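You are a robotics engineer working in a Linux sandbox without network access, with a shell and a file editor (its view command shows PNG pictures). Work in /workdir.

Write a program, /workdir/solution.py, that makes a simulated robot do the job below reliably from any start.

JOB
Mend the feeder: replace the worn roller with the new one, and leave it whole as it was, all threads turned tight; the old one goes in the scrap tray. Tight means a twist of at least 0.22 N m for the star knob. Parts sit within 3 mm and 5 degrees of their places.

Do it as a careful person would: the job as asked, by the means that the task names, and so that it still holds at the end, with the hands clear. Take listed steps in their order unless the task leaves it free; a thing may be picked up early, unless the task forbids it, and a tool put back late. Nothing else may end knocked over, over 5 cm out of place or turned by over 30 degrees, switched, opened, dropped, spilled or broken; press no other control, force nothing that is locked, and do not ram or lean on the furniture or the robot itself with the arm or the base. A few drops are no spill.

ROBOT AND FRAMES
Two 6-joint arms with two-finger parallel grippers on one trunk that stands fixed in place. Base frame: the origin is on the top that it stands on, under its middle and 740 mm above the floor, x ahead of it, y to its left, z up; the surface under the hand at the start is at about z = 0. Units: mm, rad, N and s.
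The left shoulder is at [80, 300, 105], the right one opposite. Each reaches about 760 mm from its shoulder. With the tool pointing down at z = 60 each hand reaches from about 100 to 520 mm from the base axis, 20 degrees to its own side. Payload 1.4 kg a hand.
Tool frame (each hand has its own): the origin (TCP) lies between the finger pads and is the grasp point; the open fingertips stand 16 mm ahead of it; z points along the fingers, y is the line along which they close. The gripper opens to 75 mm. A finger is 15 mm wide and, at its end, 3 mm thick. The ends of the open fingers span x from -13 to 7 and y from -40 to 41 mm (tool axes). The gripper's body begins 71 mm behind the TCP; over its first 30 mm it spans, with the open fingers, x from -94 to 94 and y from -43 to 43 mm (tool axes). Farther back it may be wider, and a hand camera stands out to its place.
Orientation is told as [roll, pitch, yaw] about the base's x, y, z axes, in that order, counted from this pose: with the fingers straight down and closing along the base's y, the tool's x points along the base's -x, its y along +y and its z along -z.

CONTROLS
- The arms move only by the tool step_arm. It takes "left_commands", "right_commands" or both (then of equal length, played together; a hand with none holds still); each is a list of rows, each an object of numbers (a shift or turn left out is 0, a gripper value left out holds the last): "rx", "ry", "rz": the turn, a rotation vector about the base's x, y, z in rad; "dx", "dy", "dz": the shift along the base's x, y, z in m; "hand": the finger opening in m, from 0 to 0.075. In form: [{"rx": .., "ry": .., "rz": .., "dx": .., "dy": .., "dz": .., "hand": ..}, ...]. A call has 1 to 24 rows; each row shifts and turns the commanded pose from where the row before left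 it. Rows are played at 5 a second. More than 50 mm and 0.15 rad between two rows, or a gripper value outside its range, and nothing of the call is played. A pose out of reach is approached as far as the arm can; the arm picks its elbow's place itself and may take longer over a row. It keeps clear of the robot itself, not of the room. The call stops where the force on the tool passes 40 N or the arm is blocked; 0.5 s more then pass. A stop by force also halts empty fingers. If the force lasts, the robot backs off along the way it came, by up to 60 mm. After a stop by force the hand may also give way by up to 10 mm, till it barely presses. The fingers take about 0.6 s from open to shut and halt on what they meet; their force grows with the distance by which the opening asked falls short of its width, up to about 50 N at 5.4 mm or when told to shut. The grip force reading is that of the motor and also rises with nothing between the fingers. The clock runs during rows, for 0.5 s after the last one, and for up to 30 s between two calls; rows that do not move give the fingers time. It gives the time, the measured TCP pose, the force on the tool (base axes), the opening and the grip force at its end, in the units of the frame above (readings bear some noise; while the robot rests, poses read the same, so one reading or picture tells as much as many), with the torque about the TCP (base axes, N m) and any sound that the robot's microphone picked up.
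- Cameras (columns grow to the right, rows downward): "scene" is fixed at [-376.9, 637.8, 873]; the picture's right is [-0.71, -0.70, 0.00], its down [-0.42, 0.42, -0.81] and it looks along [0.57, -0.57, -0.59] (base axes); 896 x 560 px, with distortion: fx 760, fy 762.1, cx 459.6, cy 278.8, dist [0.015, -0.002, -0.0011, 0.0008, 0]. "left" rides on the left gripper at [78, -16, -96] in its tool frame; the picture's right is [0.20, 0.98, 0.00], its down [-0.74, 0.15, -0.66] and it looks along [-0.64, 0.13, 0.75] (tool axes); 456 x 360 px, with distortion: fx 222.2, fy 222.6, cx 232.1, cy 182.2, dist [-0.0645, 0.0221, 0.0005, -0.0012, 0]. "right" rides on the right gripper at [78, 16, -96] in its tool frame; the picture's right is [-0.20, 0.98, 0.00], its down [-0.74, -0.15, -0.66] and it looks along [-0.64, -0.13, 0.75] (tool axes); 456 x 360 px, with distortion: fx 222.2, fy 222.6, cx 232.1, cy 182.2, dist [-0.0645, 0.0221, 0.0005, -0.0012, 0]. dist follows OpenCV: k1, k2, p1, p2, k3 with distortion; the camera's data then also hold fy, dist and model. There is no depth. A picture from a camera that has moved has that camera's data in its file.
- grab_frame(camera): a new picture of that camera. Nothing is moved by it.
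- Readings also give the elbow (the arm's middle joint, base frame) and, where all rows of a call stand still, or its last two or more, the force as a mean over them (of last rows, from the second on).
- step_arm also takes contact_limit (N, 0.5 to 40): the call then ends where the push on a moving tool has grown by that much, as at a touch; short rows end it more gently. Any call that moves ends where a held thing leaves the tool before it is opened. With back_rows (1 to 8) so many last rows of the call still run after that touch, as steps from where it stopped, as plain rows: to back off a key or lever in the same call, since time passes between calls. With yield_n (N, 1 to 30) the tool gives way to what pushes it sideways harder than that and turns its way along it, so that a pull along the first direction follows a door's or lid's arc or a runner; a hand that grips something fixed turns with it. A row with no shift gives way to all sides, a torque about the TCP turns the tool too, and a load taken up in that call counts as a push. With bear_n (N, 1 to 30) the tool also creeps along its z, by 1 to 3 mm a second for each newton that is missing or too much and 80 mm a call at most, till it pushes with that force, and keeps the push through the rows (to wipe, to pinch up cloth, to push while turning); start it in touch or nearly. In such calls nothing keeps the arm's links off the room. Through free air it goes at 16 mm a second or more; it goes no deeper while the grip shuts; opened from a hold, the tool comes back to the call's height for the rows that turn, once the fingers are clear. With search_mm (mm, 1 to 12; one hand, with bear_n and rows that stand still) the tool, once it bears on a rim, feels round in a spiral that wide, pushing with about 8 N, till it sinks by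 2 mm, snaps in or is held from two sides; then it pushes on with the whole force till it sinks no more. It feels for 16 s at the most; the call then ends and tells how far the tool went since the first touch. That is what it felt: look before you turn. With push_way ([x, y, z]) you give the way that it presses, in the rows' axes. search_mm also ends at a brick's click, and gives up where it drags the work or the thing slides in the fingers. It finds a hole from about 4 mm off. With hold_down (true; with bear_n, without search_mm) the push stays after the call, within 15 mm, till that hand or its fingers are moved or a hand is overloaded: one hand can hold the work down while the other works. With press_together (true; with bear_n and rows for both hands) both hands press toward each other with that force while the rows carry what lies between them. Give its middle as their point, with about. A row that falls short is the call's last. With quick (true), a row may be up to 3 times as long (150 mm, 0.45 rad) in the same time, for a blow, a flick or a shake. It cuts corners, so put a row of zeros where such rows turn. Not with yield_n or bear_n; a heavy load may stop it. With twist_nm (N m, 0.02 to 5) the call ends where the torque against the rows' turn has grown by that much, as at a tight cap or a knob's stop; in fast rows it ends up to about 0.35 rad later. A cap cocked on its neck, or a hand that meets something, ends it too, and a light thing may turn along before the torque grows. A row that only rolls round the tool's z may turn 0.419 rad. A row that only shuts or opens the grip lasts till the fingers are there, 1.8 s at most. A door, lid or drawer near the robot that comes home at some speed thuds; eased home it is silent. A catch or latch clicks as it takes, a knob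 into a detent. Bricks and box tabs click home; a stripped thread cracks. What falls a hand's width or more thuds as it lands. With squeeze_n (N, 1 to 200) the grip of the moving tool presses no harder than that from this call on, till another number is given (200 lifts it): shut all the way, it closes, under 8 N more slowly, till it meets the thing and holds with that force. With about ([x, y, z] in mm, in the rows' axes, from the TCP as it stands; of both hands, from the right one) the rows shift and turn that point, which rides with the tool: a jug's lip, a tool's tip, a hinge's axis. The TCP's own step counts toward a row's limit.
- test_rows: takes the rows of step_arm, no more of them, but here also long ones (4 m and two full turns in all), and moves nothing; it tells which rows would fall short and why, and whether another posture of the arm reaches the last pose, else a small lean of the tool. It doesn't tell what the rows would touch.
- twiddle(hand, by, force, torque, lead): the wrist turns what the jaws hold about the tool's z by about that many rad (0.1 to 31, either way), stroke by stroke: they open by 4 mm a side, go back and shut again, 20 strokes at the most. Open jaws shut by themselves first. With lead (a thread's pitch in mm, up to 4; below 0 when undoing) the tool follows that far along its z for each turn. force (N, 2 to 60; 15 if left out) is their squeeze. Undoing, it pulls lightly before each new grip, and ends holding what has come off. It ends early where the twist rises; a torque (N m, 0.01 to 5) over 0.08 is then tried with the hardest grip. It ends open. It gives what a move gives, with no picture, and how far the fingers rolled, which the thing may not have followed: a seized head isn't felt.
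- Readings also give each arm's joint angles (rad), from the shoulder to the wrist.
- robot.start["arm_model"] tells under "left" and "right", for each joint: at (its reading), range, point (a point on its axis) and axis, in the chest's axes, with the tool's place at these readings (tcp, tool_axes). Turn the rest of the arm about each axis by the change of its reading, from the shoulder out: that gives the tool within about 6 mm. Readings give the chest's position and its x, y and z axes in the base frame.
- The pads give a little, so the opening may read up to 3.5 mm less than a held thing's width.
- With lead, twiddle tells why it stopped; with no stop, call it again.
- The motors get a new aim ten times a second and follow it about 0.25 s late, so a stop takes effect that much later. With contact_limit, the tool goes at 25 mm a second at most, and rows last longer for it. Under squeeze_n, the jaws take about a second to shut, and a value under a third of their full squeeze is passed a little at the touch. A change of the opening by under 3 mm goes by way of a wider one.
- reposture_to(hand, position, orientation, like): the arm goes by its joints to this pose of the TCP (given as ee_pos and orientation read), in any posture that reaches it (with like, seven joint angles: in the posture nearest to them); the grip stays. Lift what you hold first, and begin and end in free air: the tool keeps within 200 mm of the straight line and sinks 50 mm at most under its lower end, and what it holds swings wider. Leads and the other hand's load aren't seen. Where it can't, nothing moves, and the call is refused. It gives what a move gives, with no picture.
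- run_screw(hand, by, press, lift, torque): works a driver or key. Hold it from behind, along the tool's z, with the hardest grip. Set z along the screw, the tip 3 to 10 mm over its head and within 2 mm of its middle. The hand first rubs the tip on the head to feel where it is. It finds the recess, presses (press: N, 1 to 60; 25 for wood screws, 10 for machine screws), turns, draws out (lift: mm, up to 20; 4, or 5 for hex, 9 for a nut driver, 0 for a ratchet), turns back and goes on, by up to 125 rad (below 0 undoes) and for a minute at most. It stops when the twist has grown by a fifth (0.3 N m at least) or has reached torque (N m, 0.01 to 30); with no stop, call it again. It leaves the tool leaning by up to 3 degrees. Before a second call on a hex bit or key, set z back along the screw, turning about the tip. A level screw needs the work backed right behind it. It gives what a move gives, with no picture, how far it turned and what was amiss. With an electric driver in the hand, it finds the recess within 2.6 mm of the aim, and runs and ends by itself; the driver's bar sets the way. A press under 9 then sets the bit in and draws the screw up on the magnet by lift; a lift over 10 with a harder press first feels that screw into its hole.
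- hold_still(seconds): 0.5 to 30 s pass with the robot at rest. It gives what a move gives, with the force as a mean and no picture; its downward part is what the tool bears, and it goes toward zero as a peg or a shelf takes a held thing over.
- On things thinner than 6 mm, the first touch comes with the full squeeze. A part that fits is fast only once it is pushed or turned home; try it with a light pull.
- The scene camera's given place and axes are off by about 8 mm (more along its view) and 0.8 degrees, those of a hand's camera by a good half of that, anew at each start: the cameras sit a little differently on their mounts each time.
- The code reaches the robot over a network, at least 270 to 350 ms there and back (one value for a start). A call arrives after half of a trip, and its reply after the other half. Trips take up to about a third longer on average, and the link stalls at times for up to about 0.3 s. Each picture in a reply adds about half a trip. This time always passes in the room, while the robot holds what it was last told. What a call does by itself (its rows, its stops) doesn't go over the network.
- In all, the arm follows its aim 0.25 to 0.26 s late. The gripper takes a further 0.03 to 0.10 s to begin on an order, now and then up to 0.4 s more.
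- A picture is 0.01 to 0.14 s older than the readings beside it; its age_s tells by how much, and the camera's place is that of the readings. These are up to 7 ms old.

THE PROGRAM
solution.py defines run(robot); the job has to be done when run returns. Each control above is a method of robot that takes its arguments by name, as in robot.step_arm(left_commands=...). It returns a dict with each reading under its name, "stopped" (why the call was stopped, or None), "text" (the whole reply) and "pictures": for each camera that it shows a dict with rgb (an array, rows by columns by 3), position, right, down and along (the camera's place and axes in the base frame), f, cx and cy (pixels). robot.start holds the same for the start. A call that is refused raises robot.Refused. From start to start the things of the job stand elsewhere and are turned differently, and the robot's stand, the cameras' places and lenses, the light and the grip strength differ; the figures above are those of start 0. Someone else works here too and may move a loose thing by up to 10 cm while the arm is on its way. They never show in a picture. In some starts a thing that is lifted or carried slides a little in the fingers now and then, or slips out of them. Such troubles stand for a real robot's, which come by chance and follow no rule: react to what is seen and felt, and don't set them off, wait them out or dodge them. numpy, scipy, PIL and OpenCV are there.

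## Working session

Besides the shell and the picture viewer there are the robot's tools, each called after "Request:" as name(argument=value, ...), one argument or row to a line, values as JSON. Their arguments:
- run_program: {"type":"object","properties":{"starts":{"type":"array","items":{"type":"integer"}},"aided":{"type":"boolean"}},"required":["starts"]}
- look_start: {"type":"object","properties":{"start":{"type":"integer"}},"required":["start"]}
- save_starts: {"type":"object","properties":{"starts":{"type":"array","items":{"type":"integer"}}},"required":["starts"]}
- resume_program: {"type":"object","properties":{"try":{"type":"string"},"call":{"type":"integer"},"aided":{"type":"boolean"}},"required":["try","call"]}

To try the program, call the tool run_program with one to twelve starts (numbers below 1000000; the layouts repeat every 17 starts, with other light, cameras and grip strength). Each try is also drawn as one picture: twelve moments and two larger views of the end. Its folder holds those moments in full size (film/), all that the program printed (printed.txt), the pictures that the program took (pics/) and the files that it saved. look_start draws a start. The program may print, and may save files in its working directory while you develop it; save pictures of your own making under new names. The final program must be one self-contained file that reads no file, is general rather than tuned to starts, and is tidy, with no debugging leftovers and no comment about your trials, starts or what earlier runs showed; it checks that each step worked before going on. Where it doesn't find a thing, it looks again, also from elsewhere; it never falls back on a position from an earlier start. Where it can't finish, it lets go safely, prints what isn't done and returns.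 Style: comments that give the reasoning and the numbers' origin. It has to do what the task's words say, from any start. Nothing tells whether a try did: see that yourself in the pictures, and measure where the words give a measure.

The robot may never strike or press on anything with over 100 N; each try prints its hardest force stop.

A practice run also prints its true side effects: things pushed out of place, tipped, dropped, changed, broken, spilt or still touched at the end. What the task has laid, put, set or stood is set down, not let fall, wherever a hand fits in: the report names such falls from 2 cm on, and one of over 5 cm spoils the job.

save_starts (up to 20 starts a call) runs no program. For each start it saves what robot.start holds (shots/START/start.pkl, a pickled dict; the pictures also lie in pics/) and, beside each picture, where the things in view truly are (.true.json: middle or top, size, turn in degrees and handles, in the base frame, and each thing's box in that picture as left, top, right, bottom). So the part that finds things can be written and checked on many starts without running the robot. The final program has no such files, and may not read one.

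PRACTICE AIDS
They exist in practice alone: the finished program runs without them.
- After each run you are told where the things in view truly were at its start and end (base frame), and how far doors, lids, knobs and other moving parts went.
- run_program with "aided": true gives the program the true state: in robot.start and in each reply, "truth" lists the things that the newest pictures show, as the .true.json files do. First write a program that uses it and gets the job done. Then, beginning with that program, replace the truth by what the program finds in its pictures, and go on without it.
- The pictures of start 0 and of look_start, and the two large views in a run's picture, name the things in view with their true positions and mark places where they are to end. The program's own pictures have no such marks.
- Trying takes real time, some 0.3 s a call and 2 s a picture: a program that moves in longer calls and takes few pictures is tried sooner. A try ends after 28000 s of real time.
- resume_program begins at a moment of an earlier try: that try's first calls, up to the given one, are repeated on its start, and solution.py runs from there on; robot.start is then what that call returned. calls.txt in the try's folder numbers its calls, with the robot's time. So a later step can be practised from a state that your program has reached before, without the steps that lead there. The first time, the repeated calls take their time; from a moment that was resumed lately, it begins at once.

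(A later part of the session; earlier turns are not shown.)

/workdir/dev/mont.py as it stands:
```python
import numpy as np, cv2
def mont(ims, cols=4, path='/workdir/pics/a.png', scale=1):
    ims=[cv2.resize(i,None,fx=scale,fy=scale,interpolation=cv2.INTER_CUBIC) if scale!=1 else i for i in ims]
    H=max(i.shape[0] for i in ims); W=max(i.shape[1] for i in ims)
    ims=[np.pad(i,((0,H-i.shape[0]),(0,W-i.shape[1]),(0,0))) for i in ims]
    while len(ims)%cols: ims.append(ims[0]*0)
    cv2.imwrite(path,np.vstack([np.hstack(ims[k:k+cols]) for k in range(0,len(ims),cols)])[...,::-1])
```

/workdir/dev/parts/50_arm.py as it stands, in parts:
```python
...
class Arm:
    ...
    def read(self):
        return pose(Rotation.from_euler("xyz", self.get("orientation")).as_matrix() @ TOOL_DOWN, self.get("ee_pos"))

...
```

```bash
cd /workdir/dev/parts; cat 50_arm.py; cd ..; cat xlib.py xlib2.py xlib3.py
```

```text
# ---------------------------------------------------------------- one arm

class Trouble(Exception):
    """A step that did not work."""


class Arm:
    """Moves one arm in true coordinates. Its readings are off by degrees, mostly through offsets in
    the wrist's joints; a Kalman filter learns these from pictures of the feeder."""

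    # Spread of the filter's unknowns: joints 1 and 4 to 6 (rad), shift (mm) and tilt (rad) of the
    # arm's foot, shift and turn of the tool, sag of joints 2 to 4, and a rest that holds only nearby.
    SPREAD = np.array([0.005, 0.035, 0.03, 0.055] + [8, 8, 1.5] + [0.012] * 2 + [0.8] * 3 + [0.004] * 3
                      + [0.005] * 3 + [0.8] * 3 + [0.004] * 3)

    # How far each joint's friction lets it trail the command (rad), measured on small moves.
    PLAY = np.array([3, 9, 8, 3.5, 4, 4]) / 1000

    def __init__(self, link, side):
        self.link, self.side = link, side
        start = link.reading
        self.chain = Chain(start["arm_model"][side], np.array(start["chest position"]))
        self.foot = self.chain.points[0] * [1, 1, 0]
        self.mount = inv(self.read()) @ View(start["pictures"][side]).given
        self.start_rates = self.chain.rates(self.chain.rest)[:3, 3:]
        self.errors, self.doubt = np.zeros(len(self.SPREAD)), np.diag(self.SPREAD ** 2)
        self.last_fix = self.read()
        self.aim, self.slack = self.read(), np.zeros(6)
        self.held, self.in_hand = None, None

    def get(self, name):
        return self.link.reading[f"{self.side}_{name}"]

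    def read(self):
        return pose(Rotation.from_euler("xyz", self.get("orientation")).as_matrix() @ TOOL_DOWN, self.get("ee_pos"))

    def joints(self):
        return np.array(self.get("joint angles"))[self.chain.used]

    def width(self):
        return self.get("width")

    # -- from readings to the truth and back

    def nearness(self, T):
        shift, turn = gap(self.last_fix, T)
        return np.exp(-(np.linalg.norm(shift) + 100 * np.linalg.norm(turn)) / 80)

    def error_rates(self, q, nearness):
        """How each unknown shifts and turns the tool (a twist about the TCP) at joint angles q."""
        T, points, axes = self.chain.forward(q)
        J, tcp, none = self.chain.jacobian(T, points, axes), T[:3, 3], np.zeros((3, 3))
        wrist = J[:, 3:] - np.vstack([self.start_rates, none])     # the TCP reads right in the start pose
        tilt = np.vstack([np.cross(np.eye(3)[:2], tcp - points[0]).T, np.eye(3)[:, :2]])
        masses = [(points[1] + points[2]) / 2, (points[2] + points[3]) / 2, (points[5] + tcp) / 2]
        sag = [J[:, k] * sum(np.cross(m - points[k], -UP) @ axes[k] for m in masses[k - 1:]) / 400 for k in (1, 2, 3)]
        return np.column_stack([J[:, 0], wrist, np.eye(6)[:, :3], tilt, np.vstack([T[:3, :3], none]),
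                                np.vstack([none, T[:3, :3]]), *sag, np.eye(6) * nearness])

    def true(self):
        return self.as_true(self.read(), self.joints())

    def as_read(self, T):
        """What the arm will read when the tool is truly at T."""
        guess, q = T, None
        for _ in range(2):
            q = self.chain.solve(guess, q)
            twist = self.error_rates(self.joints() if q is None else q, self.nearness(guess)) @ self.errors
            guess = pose(rot(-twist[3:]) @ T[:3, :3], T[:3, 3] - twist[:3])
        return guess

    def as_true(self, T, q):
        return twist_pose(self.error_rates(q, self.nearness(T)) @ self.errors, T[:3, 3]) @ T

    def settle_doubt(self):
        """Lets the nearby rest fade by the way gone since the last fix; returns the rates here."""
        keep = np.r_[np.ones(len(self.errors) - 6), np.full(6, self.nearness(self.read()))]
        self.errors = self.errors * keep
        self.doubt = self.doubt * np.outer(keep, keep) + np.diag((1 - keep ** 2) * self.SPREAD ** 2)
        self.doubt[-6:, -6:] += np.diag([0.3] * 3 + [0.001] * 3) ** 2
        self.last_fix = self.read()
        return self.error_rates(self.joints(), 1.0)

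    def learn(self, rates, twist, info):
        """Takes in that a picture, with this information, moved the tool by this twist from true()."""
        before = rates @ self.doubt @ rates.T
        self.errors = self.errors + self.doubt @ rates.T @ np.linalg.solve(before, twist)
        gain = self.doubt @ rates.T @ np.linalg.solve(np.eye(6) + info @ before, info)
        self.doubt = self.doubt - gain @ rates @ self.doubt
        self.doubt = (self.doubt + self.doubt.T) / 2

    # -- reach

    def heading(self, place):
        return np.arctan2(place[1] - self.foot[1], place[0] - self.foot[0])

    def leaned(self, T, angle, pivot=None):
        """The pose with the fingers leaned away from the arm's foot, which gains reach and height.
        It turns about the pivot (tool frame), or about the TCP."""
        axis = np.cross(unit((T[:3, 3] - self.foot) * [1, 1, 0]), UP)
        return twist_pose(np.r_[0, 0, 0, axis * angle], T[:3, 3] if pivot is None else apply(T, pivot)) @ T

    def least_lean(self, T, room=0.02, pivot=None, most=0.7):
        """The least outward lean at which a pose (as read) leaves each joint this much room, with
        the joint angles there; (inf, None) where no lean up to the most helps."""
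        low, high = 0.0, np.inf
        for angle in [a for a in (0.0, 0.05, 0.15, 0.3, 0.5) if a < most] + [most]:
            q = self.chain.solve(self.leaned(T, angle, pivot))
            if self.chain.room(q) >= room:
                high = angle
                break
            low = angle
        if high > most:
            return np.inf, None
        while high - low > 0.008:
            middle = (low + high) / 2
            trial = self.chain.solve(self.leaned(T, middle, pivot), q)
            low, high, q = (low, middle, trial) if self.chain.room(trial) >= room else (middle, high, q)
        return high, q

    def lean_needed(self, T, room=0.04, most=0.7):
        """The same for a true pose, with room to spare for later corrections."""
        return self.least_lean(self.as_read(T), room, most=most)[0]

    # -- moving

    def play(self, rows, **options):
        """Plays rows of (shift in mm, turn, opening in mm or None)."""
        commands = []
        for shift, turn, width in rows:
            commands.append(dict(zip(("dx", "dy", "dz", "rx", "ry", "rz"), map(float, np.r_[shift / 1000, turn]))))
            if width is not None:
                commands[-1]["hand"] = float(np.clip(width, 0, 75)) / 1000
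        for first in range(0, len(commands), 24):
            reply = self.link.call("step_arm", **{f"{self.side}_commands": commands[first:first + 24]}, **options)
            if reply["stopped"] or "out of reach" in reply["text"]:
                self.slack, self.aim = np.zeros(6), self.read()      # the command now lies where the tool is
                return False
        return True

    def drive(self, steps, **options):
        """Goes on from the last command through steps of (pose as read, opening), a row each where
        the row limits allow. Each joint is led by its play in the way that it moves."""
        pivot = self.in_hand[:3, 3] if self.held else None
        longest = 3.0 if options.get("quick") else 1.0
        aim, slack, rows = self.aim, self.slack, []
        command = twist_pose(self.chain.rates(self.joints()) @ slack, aim[:3, 3]) @ aim
        before = self.chain.solve(aim, self.joints())
        for aim, width in steps:
            lean, q = self.least_lean(aim, pivot=pivot)
            if q is None:
                raise Trouble(f"the {self.side} arm cannot reach {np.round(aim[:3, 3])}")
            aim = self.leaned(aim, lean, pivot)
            moved = q - (q if before is None else before)
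            slack, before = np.where(np.abs(moved) > 0.0015, np.sign(moved) * self.PLAY, slack), q
            goal = twist_pose(self.chain.rates(q) @ slack, aim[:3, 3]) @ aim
            shift, turn = gap(command, goal)
            count = int(np.ceil(max(np.linalg.norm(shift) / 48, np.linalg.norm(turn) / 0.146, 1e-6) / longest))
            rows += [(shift / count, turn / count, width)] * count
            command = goal
        self.aim, self.slack = aim, slack
        return self.play(rows, **options)

    def anchor(self):
        """In free air the tool is where it has been told to be: this takes up sag and load."""
        self.aim = self.read()

    def line(self, start, goal, pace):
        """Steps along a straight line between two poses (as read), at most pace mm each."""
        shift, turn = gap(start, goal)
        count = int(np.ceil(max(np.linalg.norm(shift) / pace, np.linalg.norm(turn) / 0.12, 1e-6)))
        return [(pose(rot(turn * k / count) @ start[:3, :3], start[:3, 3] + shift * k / count), None)
                for k in range(1, count + 1)]

    def move(self, T, pace=20.0, **options):
        """Straight to a true pose, from free air."""
        self.anchor()
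        return self.press(T, pace, **options)

    def press(self, T, pace=5.0, **options):
        """The same from the last command, so that the way that a contact holds back is not added again."""
        return self.drive(self.line(self.aim, self.as_read(T), pace), **options)

    def grip(self, width, **options):
        return self.play([(np.zeros(3), np.zeros(3), width)], **options)

    def items(self):
        """The gripper and what it holds, as they stand now."""
        T = self.true()
        held = [Item("held", self.held.solids, T @ self.in_hand)] if self.held else []
        return gripper_items(T, self.width()) + held


class Link:
    """The robot, with its newest reading and the bench's colour in each camera."""

    def __init__(self, robot):
        self.robot, self.reading, self.bench = robot, robot.start, {}

    def call(self, control, **arguments):
        reply = getattr(self.robot, control)(**arguments)
        if "left_ee_pos" in reply:
            self.reading = reply
        return reply

    def view(self, camera, picture=None):
        view = View(picture or self.call("grab_frame", camera=camera)["pictures"][camera])
        raw = log_colour(view.rgb)
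        bench = bench_colour(view, raw)
        if bench is not None:
            self.bench[camera] = bench
        view.colour = (raw - self.bench.get(camera, np.array([4.8, 0.18, -0.23]))).astype(np.float32)
        return view
exec(open('/workdir/dev/parts/10_geom.py').read())
exec(open('/workdir/dev/parts/20_cam.py').read())
import pickle
np.set_printoptions(precision=2,suppress=True,linewidth=200)
def readpose(r,h):
    return pose(Rotation.from_euler('xyz', r[h+'_orientation']).as_matrix() @ TOOL_DOWN, r[h+'_ee_pos'])
class X:
    def __init__(s,robot):
        s.robot=robot; s.r=robot.start; s.log=[]
    def T(s,h): return readpose(s.r,h)
    def do(s,name,**k):
        r=getattr(s.robot,name)(**k)
        if 'left_ee_pos' in r: s.r=r
        return r
    def rows(s,d,w,step=30,turn=0.13,hand=None):
        n=int(max(1,np.ceil(max(np.linalg.norm(d)/step,np.linalg.norm(w)/turn))))
        row=dict(zip(('dx','dy','dz','rx','ry','rz'),map(float,np.r_[d/n/1000,w/n])))
        if hand is not None: row['hand']=hand/1000
        return [row]*n
    def go(s,h,T,tries=2,tol=2,**k):
        for i in range(tries):
            d,w=gap(s.T(h),T)
            if i and np.linalg.norm(d)<tol and np.linalg.norm(w)<0.015: break
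            rows=s.rows(d,w,**k)
            while rows:
                r=s.do('step_arm',**{h+'_commands':rows[:24]}); rows=rows[24:]
                for key in r:
                    if 'reach' in key: print(key,r[key])
                if r['stopped']: print('stopped',r['stopped']); return
    def grip(s,h,w,**k):
        return s.do('step_arm',**{h+'_commands':[{'hand':w/1000}]},**k)
    def shot(s,h,tag=''):
        r=s.robot.grab_frame(camera=h)
        s.log.append(dict(tag=tag,cam=h,pic=r['pictures'][h],r={k:v for k,v in s.r.items() if k not in('pictures',)},truth=r.get('truth')))
        pickle.dump(s.log,open('log.pkl','wb'))
        return r
    def brief(s,h,tag=''):
        r=s.r
        print(tag,r['t'],r[h+'_ee_pos'],r[h+'_orientation'],'F',r[h+'_contact_force'],'M',r[h+'_ft_torque'],'w',r[h+'_width'],r[h+'_finger_force'],'stop',r['stopped'])
        std=('ee_pos','orientation','contact_force','ft_torque','width','finger_force','joint angles','elbow')
        for l in r['text'].split('\n'):
            k=l.split(':')[0]
            if k in('t','chest position','chest axes') or any(k==hh+'_'+x for hh in('left','right') for x in std) or 'joints allow' in k: continue
            print('     >',l)
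def chains(s): return {h:Chain(s['arm_model'][h],np.array(s['chest position'])) for h in ('left','right')}
def autolean(ch,T,m=0.03):
    d=T[:3,3]-ch.points[0]; ax=np.cross(unit([d[0],d[1],0]),UP)
    for a in np.arange(0,0.8,0.02):
        T2=pose(rot(ax*a)@T[:3,:3],T[:3,3])
        if ch.margin(T2)>m: return T2
    return None
def gopath(x,ch,h,T,**k):
    T0=x.T(h); d,w=gap(T0,T); n=int(max(1,np.ceil(max(np.linalg.norm(d)/30,np.linalg.norm(w)/0.11)))); rows=[]; prev=T0
    for i in range(1,n+1):
        Ti=autolean(ch[h],pose(rot(w*i/n)@T0[:3,:3],T0[:3,3]+d*i/n)); 
        if Ti is None: print('no reach'); return False
        rows+=x.rows(*gap(prev,Ti),step=45,turn=0.14); prev=Ti
    while rows:
        r=x.do('step_arm',**{h+'_commands':rows[:24]},**k); rows=rows[24:]
        for key in r:
            if 'reach' in key: print(key,r[key])
        if r['stopped']: print('stopped',r['stopped']); return False
    return True
def thing(truth,name,near=None):
    c=[t for t in truth if t['name']==name and 'centre' in t]
    if near is not None: c.sort(key=lambda t:np.linalg.norm(np.array(t['centre'])[:2]-np.array(near)[:2]))
    return c[0] if c else None
exec(open('/workdir/dev/xlib.py').read())
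exec(open('/workdir/dev/parts/30_model.py').read())
exec(open('/workdir/dev/parts/40_fit.py').read())
import sys; sys.path.insert(0,'/workdir/dev')
from mont import *
import glob,time
_bench={}
def mkview(pic,key=None):
    v=View(pic); raw=log_colour(v.rgb); b=bench_colour(v,raw)
    if b is None: b=_bench[key]
    _bench[key]=b; v.colour=(raw-b).astype(np.float32); v.bench=b; return v
def feeder_items(F):
    it=[Item('frame',FRAME,F),Item('bar',BAR,F@upright([0,0,83],np.pi/2))]
    for y in SHAFTS: it+=[Item('roller',ROLLER if y else WORN,F@pose(None,[0,y,22])),Item('collar',COLLAR,F@pose(None,[0,y,64]))]
    it+=[Item('knob',KNOB,F@upright([0,y,97],np.pi/2)) for y in STUDS]
    return it
def draw(v,targets,items,k=1,fit=None):
    a=cv2.resize((255*(v.rgb/255.)**0.7).astype('uint8'),None,fx=k,fy=k,interpolation=cv2.INTER_CUBIC)
    e=visible_edges(v,targets,items,2.5)
    if e is not None:
        off,found=find_edges(v,e[1],e[2],e[3],2)
        for u,g in zip(e[1],found&(np.abs(off)<1)): cv2.circle(a,tuple(((u+0.5)*k-0.5).round().astype(int).tolist()),0 if k<3 else 1,(0,255,0) if g else (255,0,0),-1)
    return a
def zoom(v,items,at,half=40,k=6,targets=None,gamma=0.6):
    c=v.project(np.array([at],float))[0].round().astype(int); x0,y0=c-half
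    im=np.pad((255*(v.rgb/255.)**gamma).astype('uint8'),((200,200),(200,200),(0,0)))[y0+200:y0+200+2*half,x0+200:x0+200+2*half]
    a=cv2.resize(im,None,fx=k,fy=k,interpolation=cv2.INTER_CUBIC)
    for it in (targets if targets is not None else items):
        for s in it.solids:
            o=outline(v,it,s,1.2)
            if o is None or not len(o[0]): continue
            d,seen,pairs=cast(v,items,np.vstack([o[1]-0.4*o[2]]))
            own=pairs.index((it,s))
            for u,g in zip(o[1],seen==own):
                if g: cv2.circle(a,tuple(((u-[x0,y0]+0.5)*k-0.5).round().astype(int).tolist()),1,(0,255,0),-1)
    return a
def logview(e):
    v=mkview(e['pic'],e.get('h')); v.T=e['T']; return v
exec(open('/workdir/dev/xlib2.py').read())
exec(open('/workdir/dev/parts/50_arm.py').read())
LOG=[]
def brief(r,h,tag=''):
    print(tag,r['t'],r[h+'_ee_pos'],r[h+'_orientation'],'F',r[h+'_contact_force'],'M',r[h+'_ft_torque'],'w',r[h+'_width'],r[h+'_finger_force'],'stop',r['stopped'])
    std=('ee_pos','orientation','contact_force','ft_torque','width','finger_force','joint angles','elbow')
    for l in r['text'].split('\n'):
        k=l.split(':')[0]
        if k in('t','chest position','chest axes') or any(k==hh+'_'+x for hh in('left','right') for x in std) or 'joints allow' in k or ('mean force' in k and h not in k): continue
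        print('     >',l)
def tr(truth,names=('star knob','bridge bar','worn roller','new roller','brass collar')):
    print('   truth:',[(t['name'],t['centre'],t['yaw'],t['tilt']) for t in truth if t['name'] in names and 'centre' in t])
def look(arm,items,tg,tag='',rough=False):
    r=arm.link.call('grab_frame',camera=arm.side); v=arm.link.view(arm.side,r['pictures'][arm.side]); rates=arm.settle_doubt(); T=arm.true(); v.T=T@arm.mount; piv=T[:3,3]
    spread=rates@arm.doubt@rates.T; start=None
    if rough:
        w=rough_turn(v,tg,items+arm.items(),60); m=twist_pose(np.r_[0,0,0,w],v.T[:3,3]); v.T=m@v.T; start=twist_of(m,piv)
    al=items+gripper_items(v.T@inv(arm.mount),arm.width())
    if arm.held: al.append(Item('held',arm.held.solids,v.T@inv(arm.mount)@arm.in_hand))
    fit=align(v,tg,al,piv,spread,[8,6,4,3,2,2] if rough else [5,3,2,2],start,camera=True)
    tw=twist_of(v.T@inv(arm.mount)@inv(T),piv)
    if fit.share>0.4: arm.learn(rates,tw,fit.info)
    T=arm.true(); print('  look',tag,round(fit.share,2),fit.count,'corr',tw[:3],np.degrees(tw[3:]),'true',T[:3,3],np.degrees(Rotation.from_matrix(T[:3,:3]@TOOL_DOWN).as_euler('xyz')))
    LOG.append(dict(tag=tag,pic=r['pictures'][arm.side],T=v.T,mount=arm.mount,w=arm.width(),truth=r.get('truth'),h=arm.side,read=arm.read())); pickle.dump(LOG,open('log.pkl','wb'))
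    return v,r.get('truth')
def calib(arm):
    sh=[]
    for w in (30,75):
        arm.grip(w); sh.append((arm.link.view(arm.side),arm.width()))
    arm.mount,s=fit_mount(sh,arm.mount,arm.side=='right'); print('mount',arm.mount[:3,3],s)
```

```bash
cd /workdir; cat solution.py; cat dev/mont.py; cat dev/t_rect.py; ls runs/012_start9 runs/012_start9/pics | head -50; cat runs/012_start9/printed.txt | head -120
```

```text
exec(open('/workdir/dev/xlib3.py').read())
def run(robot):
    link=Link(robot); link.reading=pickle.load(open('/workdir/shots/9/start.pkl','rb')); a=Arm(link,'left'); h='left'; link.reading=robot.start
    t0=time.time()
    def b(tag):
        r=link.reading
        print(tag,r['t'],'real',round(time.time()-t0),a.true()[:3,3].round(1),round(np.degrees(yaw_of(a.true())),1),'F',r['left_contact_force'],'Mz',r['left_ft_torque'][2],'w',r['left_width'],r['left_finger_force'],(r['stopped'] or '')[:90],r.get('heard',''))
    a.mount=pickle.load(open('/workdir/runs/008_start9/log.pkl','rb'))[0]['mount']
    c=np.array([320,300,0.]); F=pose(None,c)
    items=feeder_items(F)[:-1]; tg=[i for i in items if i.solids is not WORN and i.solids is not KNOB]
    k=c+[0,115,0]; b('start')
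    a.move(shifted(a.true(),[0,0,20])); look(a,items,tg,'first',True); b('up')
    a.move(tool_pose(k+[0,0,145],0.2)); look(a,items,tg,'second'); b('second')
    a.held=Item('knob',KNOB,None); a.in_hand=pose(TOOL_DOWN,[0,0,20])
    def inhand(v):
        T=v.T@inv(a.mount); it=Item('held',KNOB,T@a.in_hand); R=np.kron(np.eye(2),T[:3,:3])
        fit=align(v,[it],items+gripper_items(T,a.width())+[it],T[:3,3],R@np.diag(np.array([2,0.4,1,0.002,0.005,0.01])**2)@R.T,[6,4,3,2,2],step=1.5)
        a.in_hand=inv(T)@it.T; print('  inhand',round(fit.share,2),fit.count,a.in_hand[:3,3],np.degrees(rotvec(a.in_hand[:3,:3]@TOOL_DOWN)),'centre',apply(it.T,[0,0,13]))
    def knob(tag):
        v,t=look(a,items,tg,tag); kn=thing(t,'star knob',k); print('   KNOB',kn and (kn['centre'],kn['yaw'],kn['tilt'])); 
        if a.held: inhand(v)
    def goal(z,deg): return upright(k+[0,0,z],np.radians(deg))@inv(a.in_hand)
    for z in (122,112):
        a.move(goal(z,30)); knob('down')
    for i in range(6):
        e=goal(111,30)[:3,3]-a.true()[:3,3]; print('err',e)
        if np.hypot(*e[:2])<0.6: break
        a.move(goal(111,30))
    def glide(steps,**o): return a.drive([(a.as_read(goal(z,deg)),w) for z,deg,w in steps],**o)
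    a.anchor(); pitch=1.25
    a.press(goal(100,30),3); b('press'); knob('pressed')
    for end in (0,-90):
        y0=np.degrees(yaw_of(a.true()))
        glide([(100,y,30) for y in np.arange(y0,end,-7.5)]); b('in'); knob('in'); z0=a.read()[2,3]
        a.press(goal(118,end),8); b('pull'); print('rose',a.read()[2,3]-z0)
        free=a.read()[2,3]-z0>4
        if not free: break
        a.move(goal(111,end)); a.move(goal(111,end)); a.press(goal(97,end),3); b('press'); knob('pressed')
    if free: return
    z=104.6; a.held=None; a.in_hand=pose(TOOL_DOWN,[0,0,24])
    glide([(z,end,30)]*2+[(z,end,48)]*2+[(z,y,48) for y in np.linspace(end,-60,4)],quick=True)
    y=-60
    for s in range(11):
        st=[(z,y,48)]*2+[(z,y+22.5*i,48) for i in range(1,9)]+[(z,y+180,30)]*3+[(z-pitch*i/20,y+180-18*i,30) for i in range(1,11)]; z-=pitch/2
        glide(st,quick=True,twist_nm=0.3); b('in %d'%s)
        if a.width()<31: return
        if s%5==0: knob('in')
    for s in range(3):
        glide([(z,y,48)]*2+[(z,y+22.5*i,48) for i in range(1,9)]+[(z,y+180,24)]*3,quick=True)
        ok=glide([(z-pitch*i/120,y+180-3*i,24) for i in range(1,61)],twist_nm=0.15); b('slow'); knob('slow'); z-=pitch/2
        if not ok: break
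    y=np.degrees(yaw_of(a.true())); z=97
    for j in range(1,14):
        glide([(z,y-2*j,24)]*3); b('step %d'%j)
        if abs(link.reading['left_ft_torque'][2])>1.5 or 'crack' in link.reading['text']: break
    knob('tight'); a.press(a.true()); a.grip(60); knob('end')
import numpy as np, cv2
def mont(ims, cols=4, path='/workdir/pics/a.png', scale=1):
    ims=[cv2.resize(i,None,fx=scale,fy=scale,interpolation=cv2.INTER_CUBIC) if scale!=1 else i for i in ims]
    H=max(i.shape[0] for i in ims); W=max(i.shape[1] for i in ims)
    ims=[np.pad(i,((0,H-i.shape[0]),(0,W-i.shape[1]),(0,0))) for i in ims]
    while len(ims)%cols: ims.append(ims[0]*0)
    cv2.imwrite(path,np.vstack([np.hstack(ims[k:k+cols]) for k in range(0,len(ims),cols)])[...,::-1])
exec(open('/workdir/dev/xlib2.py').read())
ims=[]
for s in range(0,17,2):
    st=pickle.load(open(f'shots/{s}/start.pkl','rb')); v=mkview(st['pictures']['scene'])
    g=np.stack(np.meshgrid(np.arange(-150,900,4),np.arange(900,-900,-4)),-1); P=np.dstack([g,np.zeros(g.shape[:2])])
    px=v.project(P); a=(255*(sample(v.rgb,px)/255.)**0.7).astype('uint8'); a[~v.inside(px)]=0
    l=likeness(sample(v.colour,px),'bench')>0.15; a[l&v.inside(px),1]=230
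    for y in (-600,0,600): a[(900-y)//4]=255
    a[:,150//4]=255; ims.append(a)
mont(ims,5)
runs/012_start9:
calls.txt
film
film.png
log.pkl
pics
printed.txt
solution.py

runs/012_start9/pics:
063_left.json
063_left.png
066_left.json
066_left.png
068_left.json
068_left.png
071_left.json
071_left.png
074_left.json
074_left.png
077_left.json
077_left.png
082_left.json
082_left.png
090_left.json
090_left.png
099_left.json
099_left.png
105_left.json
105_left.png
109_left.json
109_left.png
125_left.json
125_left.png
128_left.json
128_left.png
start 117.1 real 0 [317.4 410.3 128.1] 88.1 F [0.7, 0.5, -0.9] Mz 0.0 w 32.2 19.8  
  look first 0.9 124 corr [0.74 2.82 1.66] [ 0.16 -1.87  1.7 ] true [318.94 412.82 153.36] [ 0.6   0.21 89.82]
up 118.2 real 4 [318.9 412.8 153.4] 89.8 F [-1.1, -1.6, -2.7] Mz 0.02 w 32.2 19.8  
  look second 0.92 339 corr [-1.56  1.84 -0.86] [ 0.16 -0.05  0.17] true [319.6  416.12 145.24] [-0.32  0.44 12.06]
second 122.3 real 19 [319.6 416.1 145.2] 12.1 F [5.3, 2.7, 1.8] Mz 0.05 w 32.2 19.4  
  look down 0.97 235 corr [ 0.74 -1.56 -0.1 ] [-0.04  0.03 -0.21] true [320.4  412.41 142.35] [-0.24  0.09 29.4 ]
   KNOB ([318.0, 412.0, 136.0], 28.0, 0)
  inhand 0.81 59 [ 1.86  0.18 19.8 ] [-0.01 -0.    0.06] centre [318.7  411.63 135.55]
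  look down 0.97 198 corr [ 0.09 -0.64  0.27] [-0.04  0.02 -0.05] true [322.31 414.53 132.3 ] [-0.   -0.21 30.23]
   KNOB ([320.0, 414.0, 126.0], 29.0, 0)
  inhand 0.77 58 [ 1.84  0.18 19.76] [-0.01  0.02  0.12] centre [320.65 413.78 125.53]
err [-0.63  1.23 -1.54]
err [0.09 0.07 0.51]
press 129.6 real 45 [322.2 416.1 124.1] 30.1 F [4.5, 1.0, 7.4] Mz 0.02 w 32.2 20.2  
  look pressed 0.96 187 corr [-0.02 -0.32  0.07] [-0.06  0.07  0.04] true [322.19 415.76 124.16] [-0.23 -0.07 30.17]
   KNOB ([320.0, 415.0, 118.0], 29.0, 0)
  inhand 0.71 56 [ 2.09  0.19 19.56] [-0.01  0.04  0.2 ] centre [320.31 414.85 117.6 ]
in 132.2 real 57 [322.4 414.6 124.1] 0.8 F [1.1, -1.3, 3.3] Mz 0.1 w 32.2 19.9  
  look in 0.97 418 corr [-0.04  0.15 -0.26] [-0.12 -0.31 -0.09] true [322.33 414.71 123.85] [-0.27 -1.07  0.66]
   KNOB ([320.0, 415.0, 118.0], 0.0, 0)
  inhand 0.56 44 [ 2.2   0.18 19.49] [-0.02  0.09  0.21] centre [320.27 414.83 117.32]
pull 134.3 real 68 [321.3 413.4 125. ] 0.3 F [-7.0, -1.8, -12.2] Mz 0.02 w 32.2 19.8  
rose 1.2999999999999972
in 0 143.1 real 101 [319.8 414.9 128.8] -60.0 F [4.1, 0.7, 3.2] Mz 0.09 w 32.4 20.1  
  look in 0.92 330 corr [-0.53  0.86  0.38] [ 0.23 -0.17  0.32] true [319.27 415.72 129.22] [ -0.05  -0.15 -59.71]
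   KNOB ([320.0, 415.0, 117.0], -179.0, 0)
in 1 149.6 real 128 [318.7 416.4 128.1] -59.7 F [-0.1, -0.3, -0.1] Mz 0.09 w 32.6 22.8  
in 2 155.7 real 149 [318.6 416.4 127.6] -59.6 F [3.5, 1.0, 2.8] Mz 0.08 w 34.2 31.7  
in 3 162.1 real 174 [318.5 416.7 126.9] -59.5 F [4.7, 2.1, 2.1] Mz 0.09 w 35.1 52.6  
in 4 168.1 real 194 [318.5 416.6 126.4] -59.3 F [0.8, 0.7, -1.2] Mz 0.01 w 35.8 52.9  
in 5 173.9 real 214 [318.6 417.1 126. ] -59.6 F [3.9, 3.3, 3.2] Mz 0.1 w 36.4 53.4  
  look in 0.81 264 corr [-0.58  0.59 -0.04] [0.13 0.1  0.03] true [318.02 417.71 125.96] [  0.04   0.3  -59.56]
   KNOB ([320.0, 415.0, 114.0], 24.0, 0)
in 6 180.4 real 233 [318.3 416.6 124.9] -59.5 F [3.8, 1.6, 1.6] Mz 0.09 w 36.5 53.2  
in 7 186.4 real 247 [318.4 416.5 124.1] -59.6 F [5.4, 2.3, 2.1] Mz 0.07 w 36.4 53.2  
in 8 192.3 real 262 [318.7 416.1 123.8] -59.6 F [5.3, 1.9, 3.9] Mz 0.11 w 35.8 52.9  
in 9 198.3 real 284 [318.1 417.2 123.1] -59.8 F [5.6, 3.9, 3.4] Mz 0.11 w 33.5 27.3  
in 10 204.4 real 309 [318.4 416.8 122.3] -59.8 F [4.6, 1.1, 1.7] Mz 0.03 w 32.4 20.9  
  look in 0.86 306 corr [ 0.34 -0.15 -0.1 ] [-0.03 -0.04  0.06] true [318.73 416.62 122.19] [ -0.19  -0.42 -59.77]
   KNOB ([320.0, 415.0, 111.0], -120.0, 0)
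slow 226.6 real 424 [318.3 417.1 120.9] -59.5 F [3.3, 2.3, 1.9] Mz 0.08 w 33.8 51.6  
  look slow 0.84 283 corr [-0.04  0.16  0.09] [ 0.01  0.01 -0.  ] true [318.29 417.26 120.95] [ -0.48  -0.18 -59.54]
   KNOB ([320.0, 415.0, 110.0], 68.0, 0)
slow 240.0 real 488 [320.3 414.  120.9] 65.8 F [1.5, 1.3, 1.4] Mz 0.01 w 34.9 53.8 stopped in row 20 (left hand): the torque grew by the amount asked; the commanded pose is  
  look slow 0.96 120 corr [-0.65 -0.25  0.13] [ 0.   -0.02  0.06] true [319.62 413.75 121.07] [-0.64  0.31 65.86]
   KNOB ([320.0, 415.0, 110.0], 18.0, 0)
step 1 242.2 real 496 [319.4 413.5 120.9] 65.1 F [-4.0, -0.7, 0.2] Mz 0.17 w 34.9 54.4  
step 2 243.6 real 500 [319.5 413.8 120.9] 63.3 F [-4.2, -1.3, 0.1] Mz 0.25 w 34.9 54.2  
step 3 245.0 real 505 [319.5 413.7 120.9] 61.3 F [-4.5, 0.1, -0.2] Mz 0.24 w 34.9 53.7  
step 4 246.5 real 508 [319.5 413.7 120.9] 59.9 F [-3.5, 0.1, 0.8] Mz 0.29 w 34.9 53.9  
step 5 248.0 real 512 [319.5 413.7 120.9] 58.5 F [-4.1, -0.2, -0.4] Mz 0.36 w 34.9 54.1  
step 6 249.4 real 518 [319.4 413.7 120.9] 56.3 F [-3.8, 0.5, -0.7] Mz 0.35 w 34.9 54.2  
step 7 250.8 real 522 [319.4 413.8 120.9] 54.6 F [-3.5, 0.2, -0.6] Mz 0.34 w 34.9 54.9  
step 8 252.3 real 530 [319.4 413.8 120.9] 53.1 F [-4.3, 0.1, 0.1] Mz 0.38 w 34.9 53.9  
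step 9 253.8 real 535 [319.4 413.8 121. ] 51.3 F [-2.5, -0.4, 0.4] Mz 0.49 w 34.9 53.9  
step 10 255.2 real 542 [319.4 413.8 120.9] 49.7 F [-4.6, 0.0, 0.8] Mz 0.5 w 34.9 54.2  
step 11 256.6 real 548 [319.3 413.8 120.9] 48.0 F [-4.3, 1.4, -0.2] Mz 0.54 w 34.9 53.7  
step 12 258.1 real 556 [319.3 413.9 120.9] 46.5 F [-5.7, 0.0, -0.3] Mz 0.65 w 34.9 53.6  
step 13 259.6 real 563 [319.3 413.8 120.9] 44.9 F [-3.1, 0.3, 0.9] Mz 0.66 w 34.9 54.2  
  look tight 0.96 111 corr [ 0.21  0.15 -0.27] [-0.12 -0.05  0.23] true [319.54 413.99 120.59] [-0.74  0.82 45.15]
   KNOB ([320.0, 415.0, 110.0], -3.0, 0)
  look end 0.97 111 corr [-0.1   0.51 -0.09] [ 0.08  0.   -0.08] true [319.35 414.02 120.52] [-0.91  0.89 45.3 ]
   KNOB ([320.0, 415.0, 110.0], -3.0, 0)
```

View /workdir/start0/pics/000_scene.png

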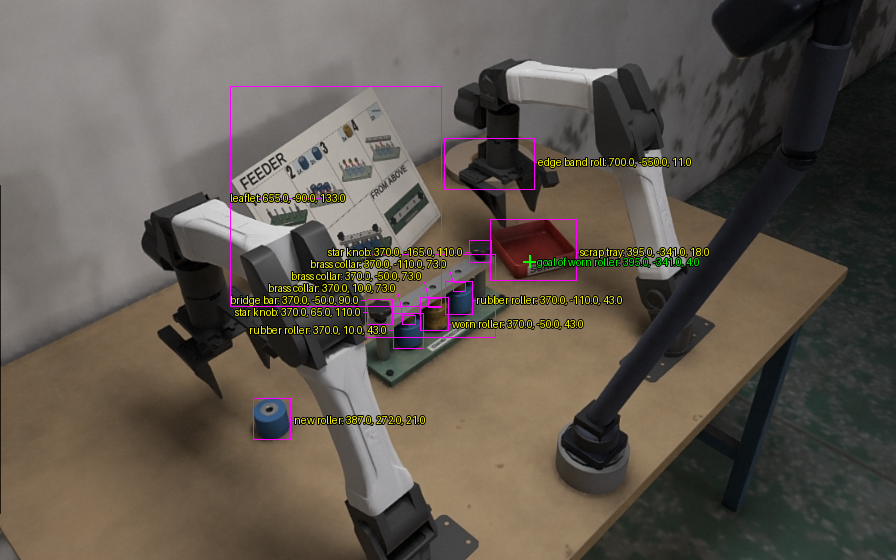

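```bash
cd /workdir; cat > dev/t_v1.py <<'E'
exec(open('/workdir/dev/xlib2.py').read())
ims=[]
for r in ('003_start9','004_start0','004_start13','004_start16','008_start9'):
    try: L=pickle.load(open(f'runs/{r}/log.pkl','rb'))
    except Exception as e: print(r,e); continue
    print(r,len(L),[e.get('tag') for e in L][:40])
    for e in L[::max(1,len(L)//3)][:3]+[L[-1]]: ims.append(e['pic']['rgb'])
mont([cv2.resize(i,(456,360)) for i in ims[:16]],4)
E
python3 dev/t_v1.py; cat shots/9/pics/000_scene.true.json | head -c 3500; python3 -c "
import pickle
s=pickle.load(open('shots/9/start.pkl','rb')); print(s.keys()); print(s['text']); print(s['arm_model'])"
```

```text
003_start9 26 ['', '', '', '', '', '', '', '', '', '', '', '', '', '', '', 'fing', 'fing', 'fing', 'fing', 'fing', 'fing', 'fing', 'fing', 'fing', 'fing', 'fing']
004_start0 24 ['fing', 'fing', 'fing', 'fing', 'feeder', 'feeder', 'feeder', 'feeder', 'feeder', 'feeder', 'feeder', 'feeder', 'fing', 'fing', 'fing', 'fing', 'feeder', 'feeder', 'feeder', 'feeder', 'feeder', 'feeder', 'feeder', 'feeder']
004_start13 16 ['fing', 'fing', 'fing', 'fing', 'feeder', 'feeder', 'feeder', 'feeder', 'feeder', 'feeder', 'feeder', 'feeder', 'fing', 'fing', 'fing', 'fing']
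004_start16 16 ['fing', 'fing', 'fing', 'fing', 'feeder', 'feeder', 'feeder', 'feeder', 'feeder', 'feeder', 'feeder', 'feeder', 'fing', 'fing', 'fing', 'fing']
008_start9 25 ['first', 160, 140, 125, 119, 'back', 'back', 'back', 'back', 'free', 'up', 'down', 'down', 'down', 'pressed', 'in', 'in', 'back', 'back', 'back', 'slow', 'slow', 'slow', 'slow', 'end']
{"time_s": 0.0, "things": [{"name": "rubber roller", "centre": [320.0, 360.0, 43.0], "size": [48.0, 48.0, 42.0], "yaw": -90.0, "tilt": 0, "foot_top_z": [22.0, 64.0], "box": [328, 320, 359, 354]}, {"name": "brass collar", "centre": [320.0, 360.0, 73.0], "size": [24.0, 24.0, 18.0], "yaw": -90.0, "tilt": 0, "foot_top_z": [64.0, 82.0], "box": [335, 316, 350, 327]}, {"name": "new roller", "centre": [134.0, 441.0, 21.0], "size": [48.0, 48.0, 42.0], "yaw": 156.0, "tilt": 0, "foot_top_z": [0.0, 42.0], "box": [369, 386, 405, 428]}, {"name": "brass collar", "centre": [320.0, 300.0, 73.0], "size": [24.0, 24.0, 18.0], "yaw": -90.0, "tilt": 0, "foot_top_z": [64.0, 82.0], "box": [363, 305, 378, 316]}, {"name": "rubber roller", "centre": [320.0, 240.0, 43.0], "size": [48.0, 48.0, 42.0], "yaw": -90.0, "tilt": 0, "foot_top_z": [22.0, 64.0], "box": [383, 299, 411, 331]}, {"name": "brass collar", "centre": [320.0, 240.0, 73.0], "size": [24.0, 24.0, 18.0], "yaw": -90.0, "tilt": 0, "foot_top_z": [64.0, 82.0], "box": [390, 295, 404, 306]}, {"name": "bridge bar", "centre": [320.0, 300.0, 90.0], "size": [270.0, 32.0, 14.0], "yaw": -90.0, "tilt": 0, "foot_top_z": [83.0, 97.0], "box": [297, 273, 433, 330]}, {"name": "star knob", "centre": [320.0, 415.0, 110.0], "size": [38.0, 33.0, 26.0], "yaw": -90.0, "tilt": 0, "foot_top_z": [97.0, 123.0], "box": [301, 295, 326, 318]}, {"name": "star knob", "centre": [320.0, 185.0, 110.0], "size": [38.0, 33.0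, 26.0], "yaw": -90.0, "tilt": 0, "foot_top_z": [97.0, 123.0], "box": [408, 259, 430, 279]}, {"name": "worn roller", "centre": [320.0, 300.0, 43.0], "size": [48.0, 48.0, 42.0], "yaw": -90.0, "tilt": 0, "foot_top_z": [22.0, 64.0], "box": [357, 309, 386, 342]}, {"name": "leaflet", "centre": [620.0, 294.0, 133.0], "size": [420.0, 193.0, 265.0], "yaw": -93.0, "tilt": 0, "foot_top_z": [0.0, 265.0], "box": [129, 149, 384, 350]}, {"name": "edge band roll", "centre": [650.0, -200.0, 11.0], "size": [210.0, 210.0, 22.0], "yaw": -65.0, "tilt": 0, "foot_top_z": [0.0, 22.0], "box": [389, 221, 477, 256]}, {"name": "scrap tray", "centre": [155.0, 48.0, 18.0], "size": [130.0, 130.0, 35.0], "yaw": -67.0, "tilt": 0, "foot_top_z": [0.0, 35.0], "box": [507, 295, 582, 348]}]}dict_keys(['stopped', 'text', 't', 'left_ee_pos', 'left_orientation', 'left_contact_force', 'left_ft_torque', 'left_width', 'left_finger_force', 'left_joint angles', 'left_elbow', 'right_ee_pos', 'right_orientation', 'right_contact_force', 'right_ft_torque', 'right_width', 'right_finger_force', 'right_joint angles', 'right_elbow', 'chest position', 'chest axes', 'pictures', 'arm_model'])
t: 0.0
left_ee_pos: [395.4, 295.8, 115.9]
left_orientation: [-0.007, 0.021, 0.0]
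left_contact_force: [-0.3, -0.7, 0.5]
left_ft_torque: [-0.02, 0.01, -0.02]
left_width: 75.1
left_finger_force: 0.0
left_joint angles: [0.009, 0.44, 0.0, 1.325, 1.396, 1.564, 0.009]
left_elbow: [192.9, 298.9, 344.0]
right_ee_pos: [396.5, -296.0, 121.6]
right_orientation: [0.007, 0.031, -0.002]
right_contact_force: [0.0, -0.6, -0.1]
right_ft_torque: [0.02, -0.04, 0.0]
right_width: 75.1
right_finger_force: 0.0
right_joint angles: [0.007, 0.457, 0.0, 1.281, 1.435, 1.564, 0.009]
right_elbow: [196.0, -299.0, 342.1]
chest position: [-0.2, -0.2, 105.1]
chest axes: [[1.0, 0.0, 0.0], [0.0, 1.0, 0.0], [0.0, 0.0, 1.0]]
{'left': {'at': [0.00803, 0.44052, 0.0, 1.32505, 1.39696, 1.56382, 0.0082], 'range': [[-2.58309, 3.01942], [-1.53589, 2.05949], [0.0, 0.0], [0.03491, 3.05433], [-1.53589, 1.53589], [0.03491, 3.10669], [-2.05949, 2.05949]], 'point': [[60.0, 300.0, -40.9], [80.0, 299.8, 0.0], [80.0, 299.8, 0.0], [192.6, 298.9, 238.8], [444.6, 296.9, 250.2], [482.5, 296.6, 175.4], [442.3, 296.7, 141.0]], 'axis': [[0.0, 0.0, -1.0], [0.008, 1.0, 0.0], [0.0, 0.0, 0.0], [0.008, 1.0, 0.0], [0.008, 1.0, 0.0], [0.9998, -0.008, -0.021], [0.021, 0.0068, 0.9998]], 'slides': [False, False, False, False, False, False, False], 'tcp': [395.5, 295.8, 10.9], 'tool_axes': [[-0.9998, -0.0001, 0.021], [-0.0003, 1.0, -0.0068], [-0.021, -0.0068, -0.9998]]}, 'right': {'at': [0.00733, 0.45693, 0.0, 1.2809, 1.43449, 1.56382, 0.00908], 'range': [[-2.58309, 3.01942], [-1.53589, 2.05949], [0.0, 0.0], [0.03491, 3.05433], [-1.53589, 1.53589], [0.03491, 3.10669], [-2.05949, 2.05949]], 'point': [[60.0, -300.0, -40.9], [80.0, -299.8, 0.0], [80.0, -299.8, 0.0], [196.5, -299.0, 236.9], [448.0, -297.1, 255.3], [485.2, -296.9, 180.2], [444.7, -296.9, 146.1]], 'axis': [[0.0, 0.0, 1.0], [-0.0073, 1.0, 0.0], [0.0, 0.0, 0.0],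 [-0.0073, 1.0, 0.0], [-0.0073, 1.0, 0.0], [-0.9995, -0.0073, 0.0309], [-0.0309, 0.0067, -0.9995]], 'slides': [False, False, False, False, False, False, False], 'tcp': [396.6, -296.0, 16.5], 'tool_axes': [[-0.9995, 0.0018, 0.031], [0.002, 1.0, 0.0067], [-0.0309, 0.0067, -0.9995]]}}
```

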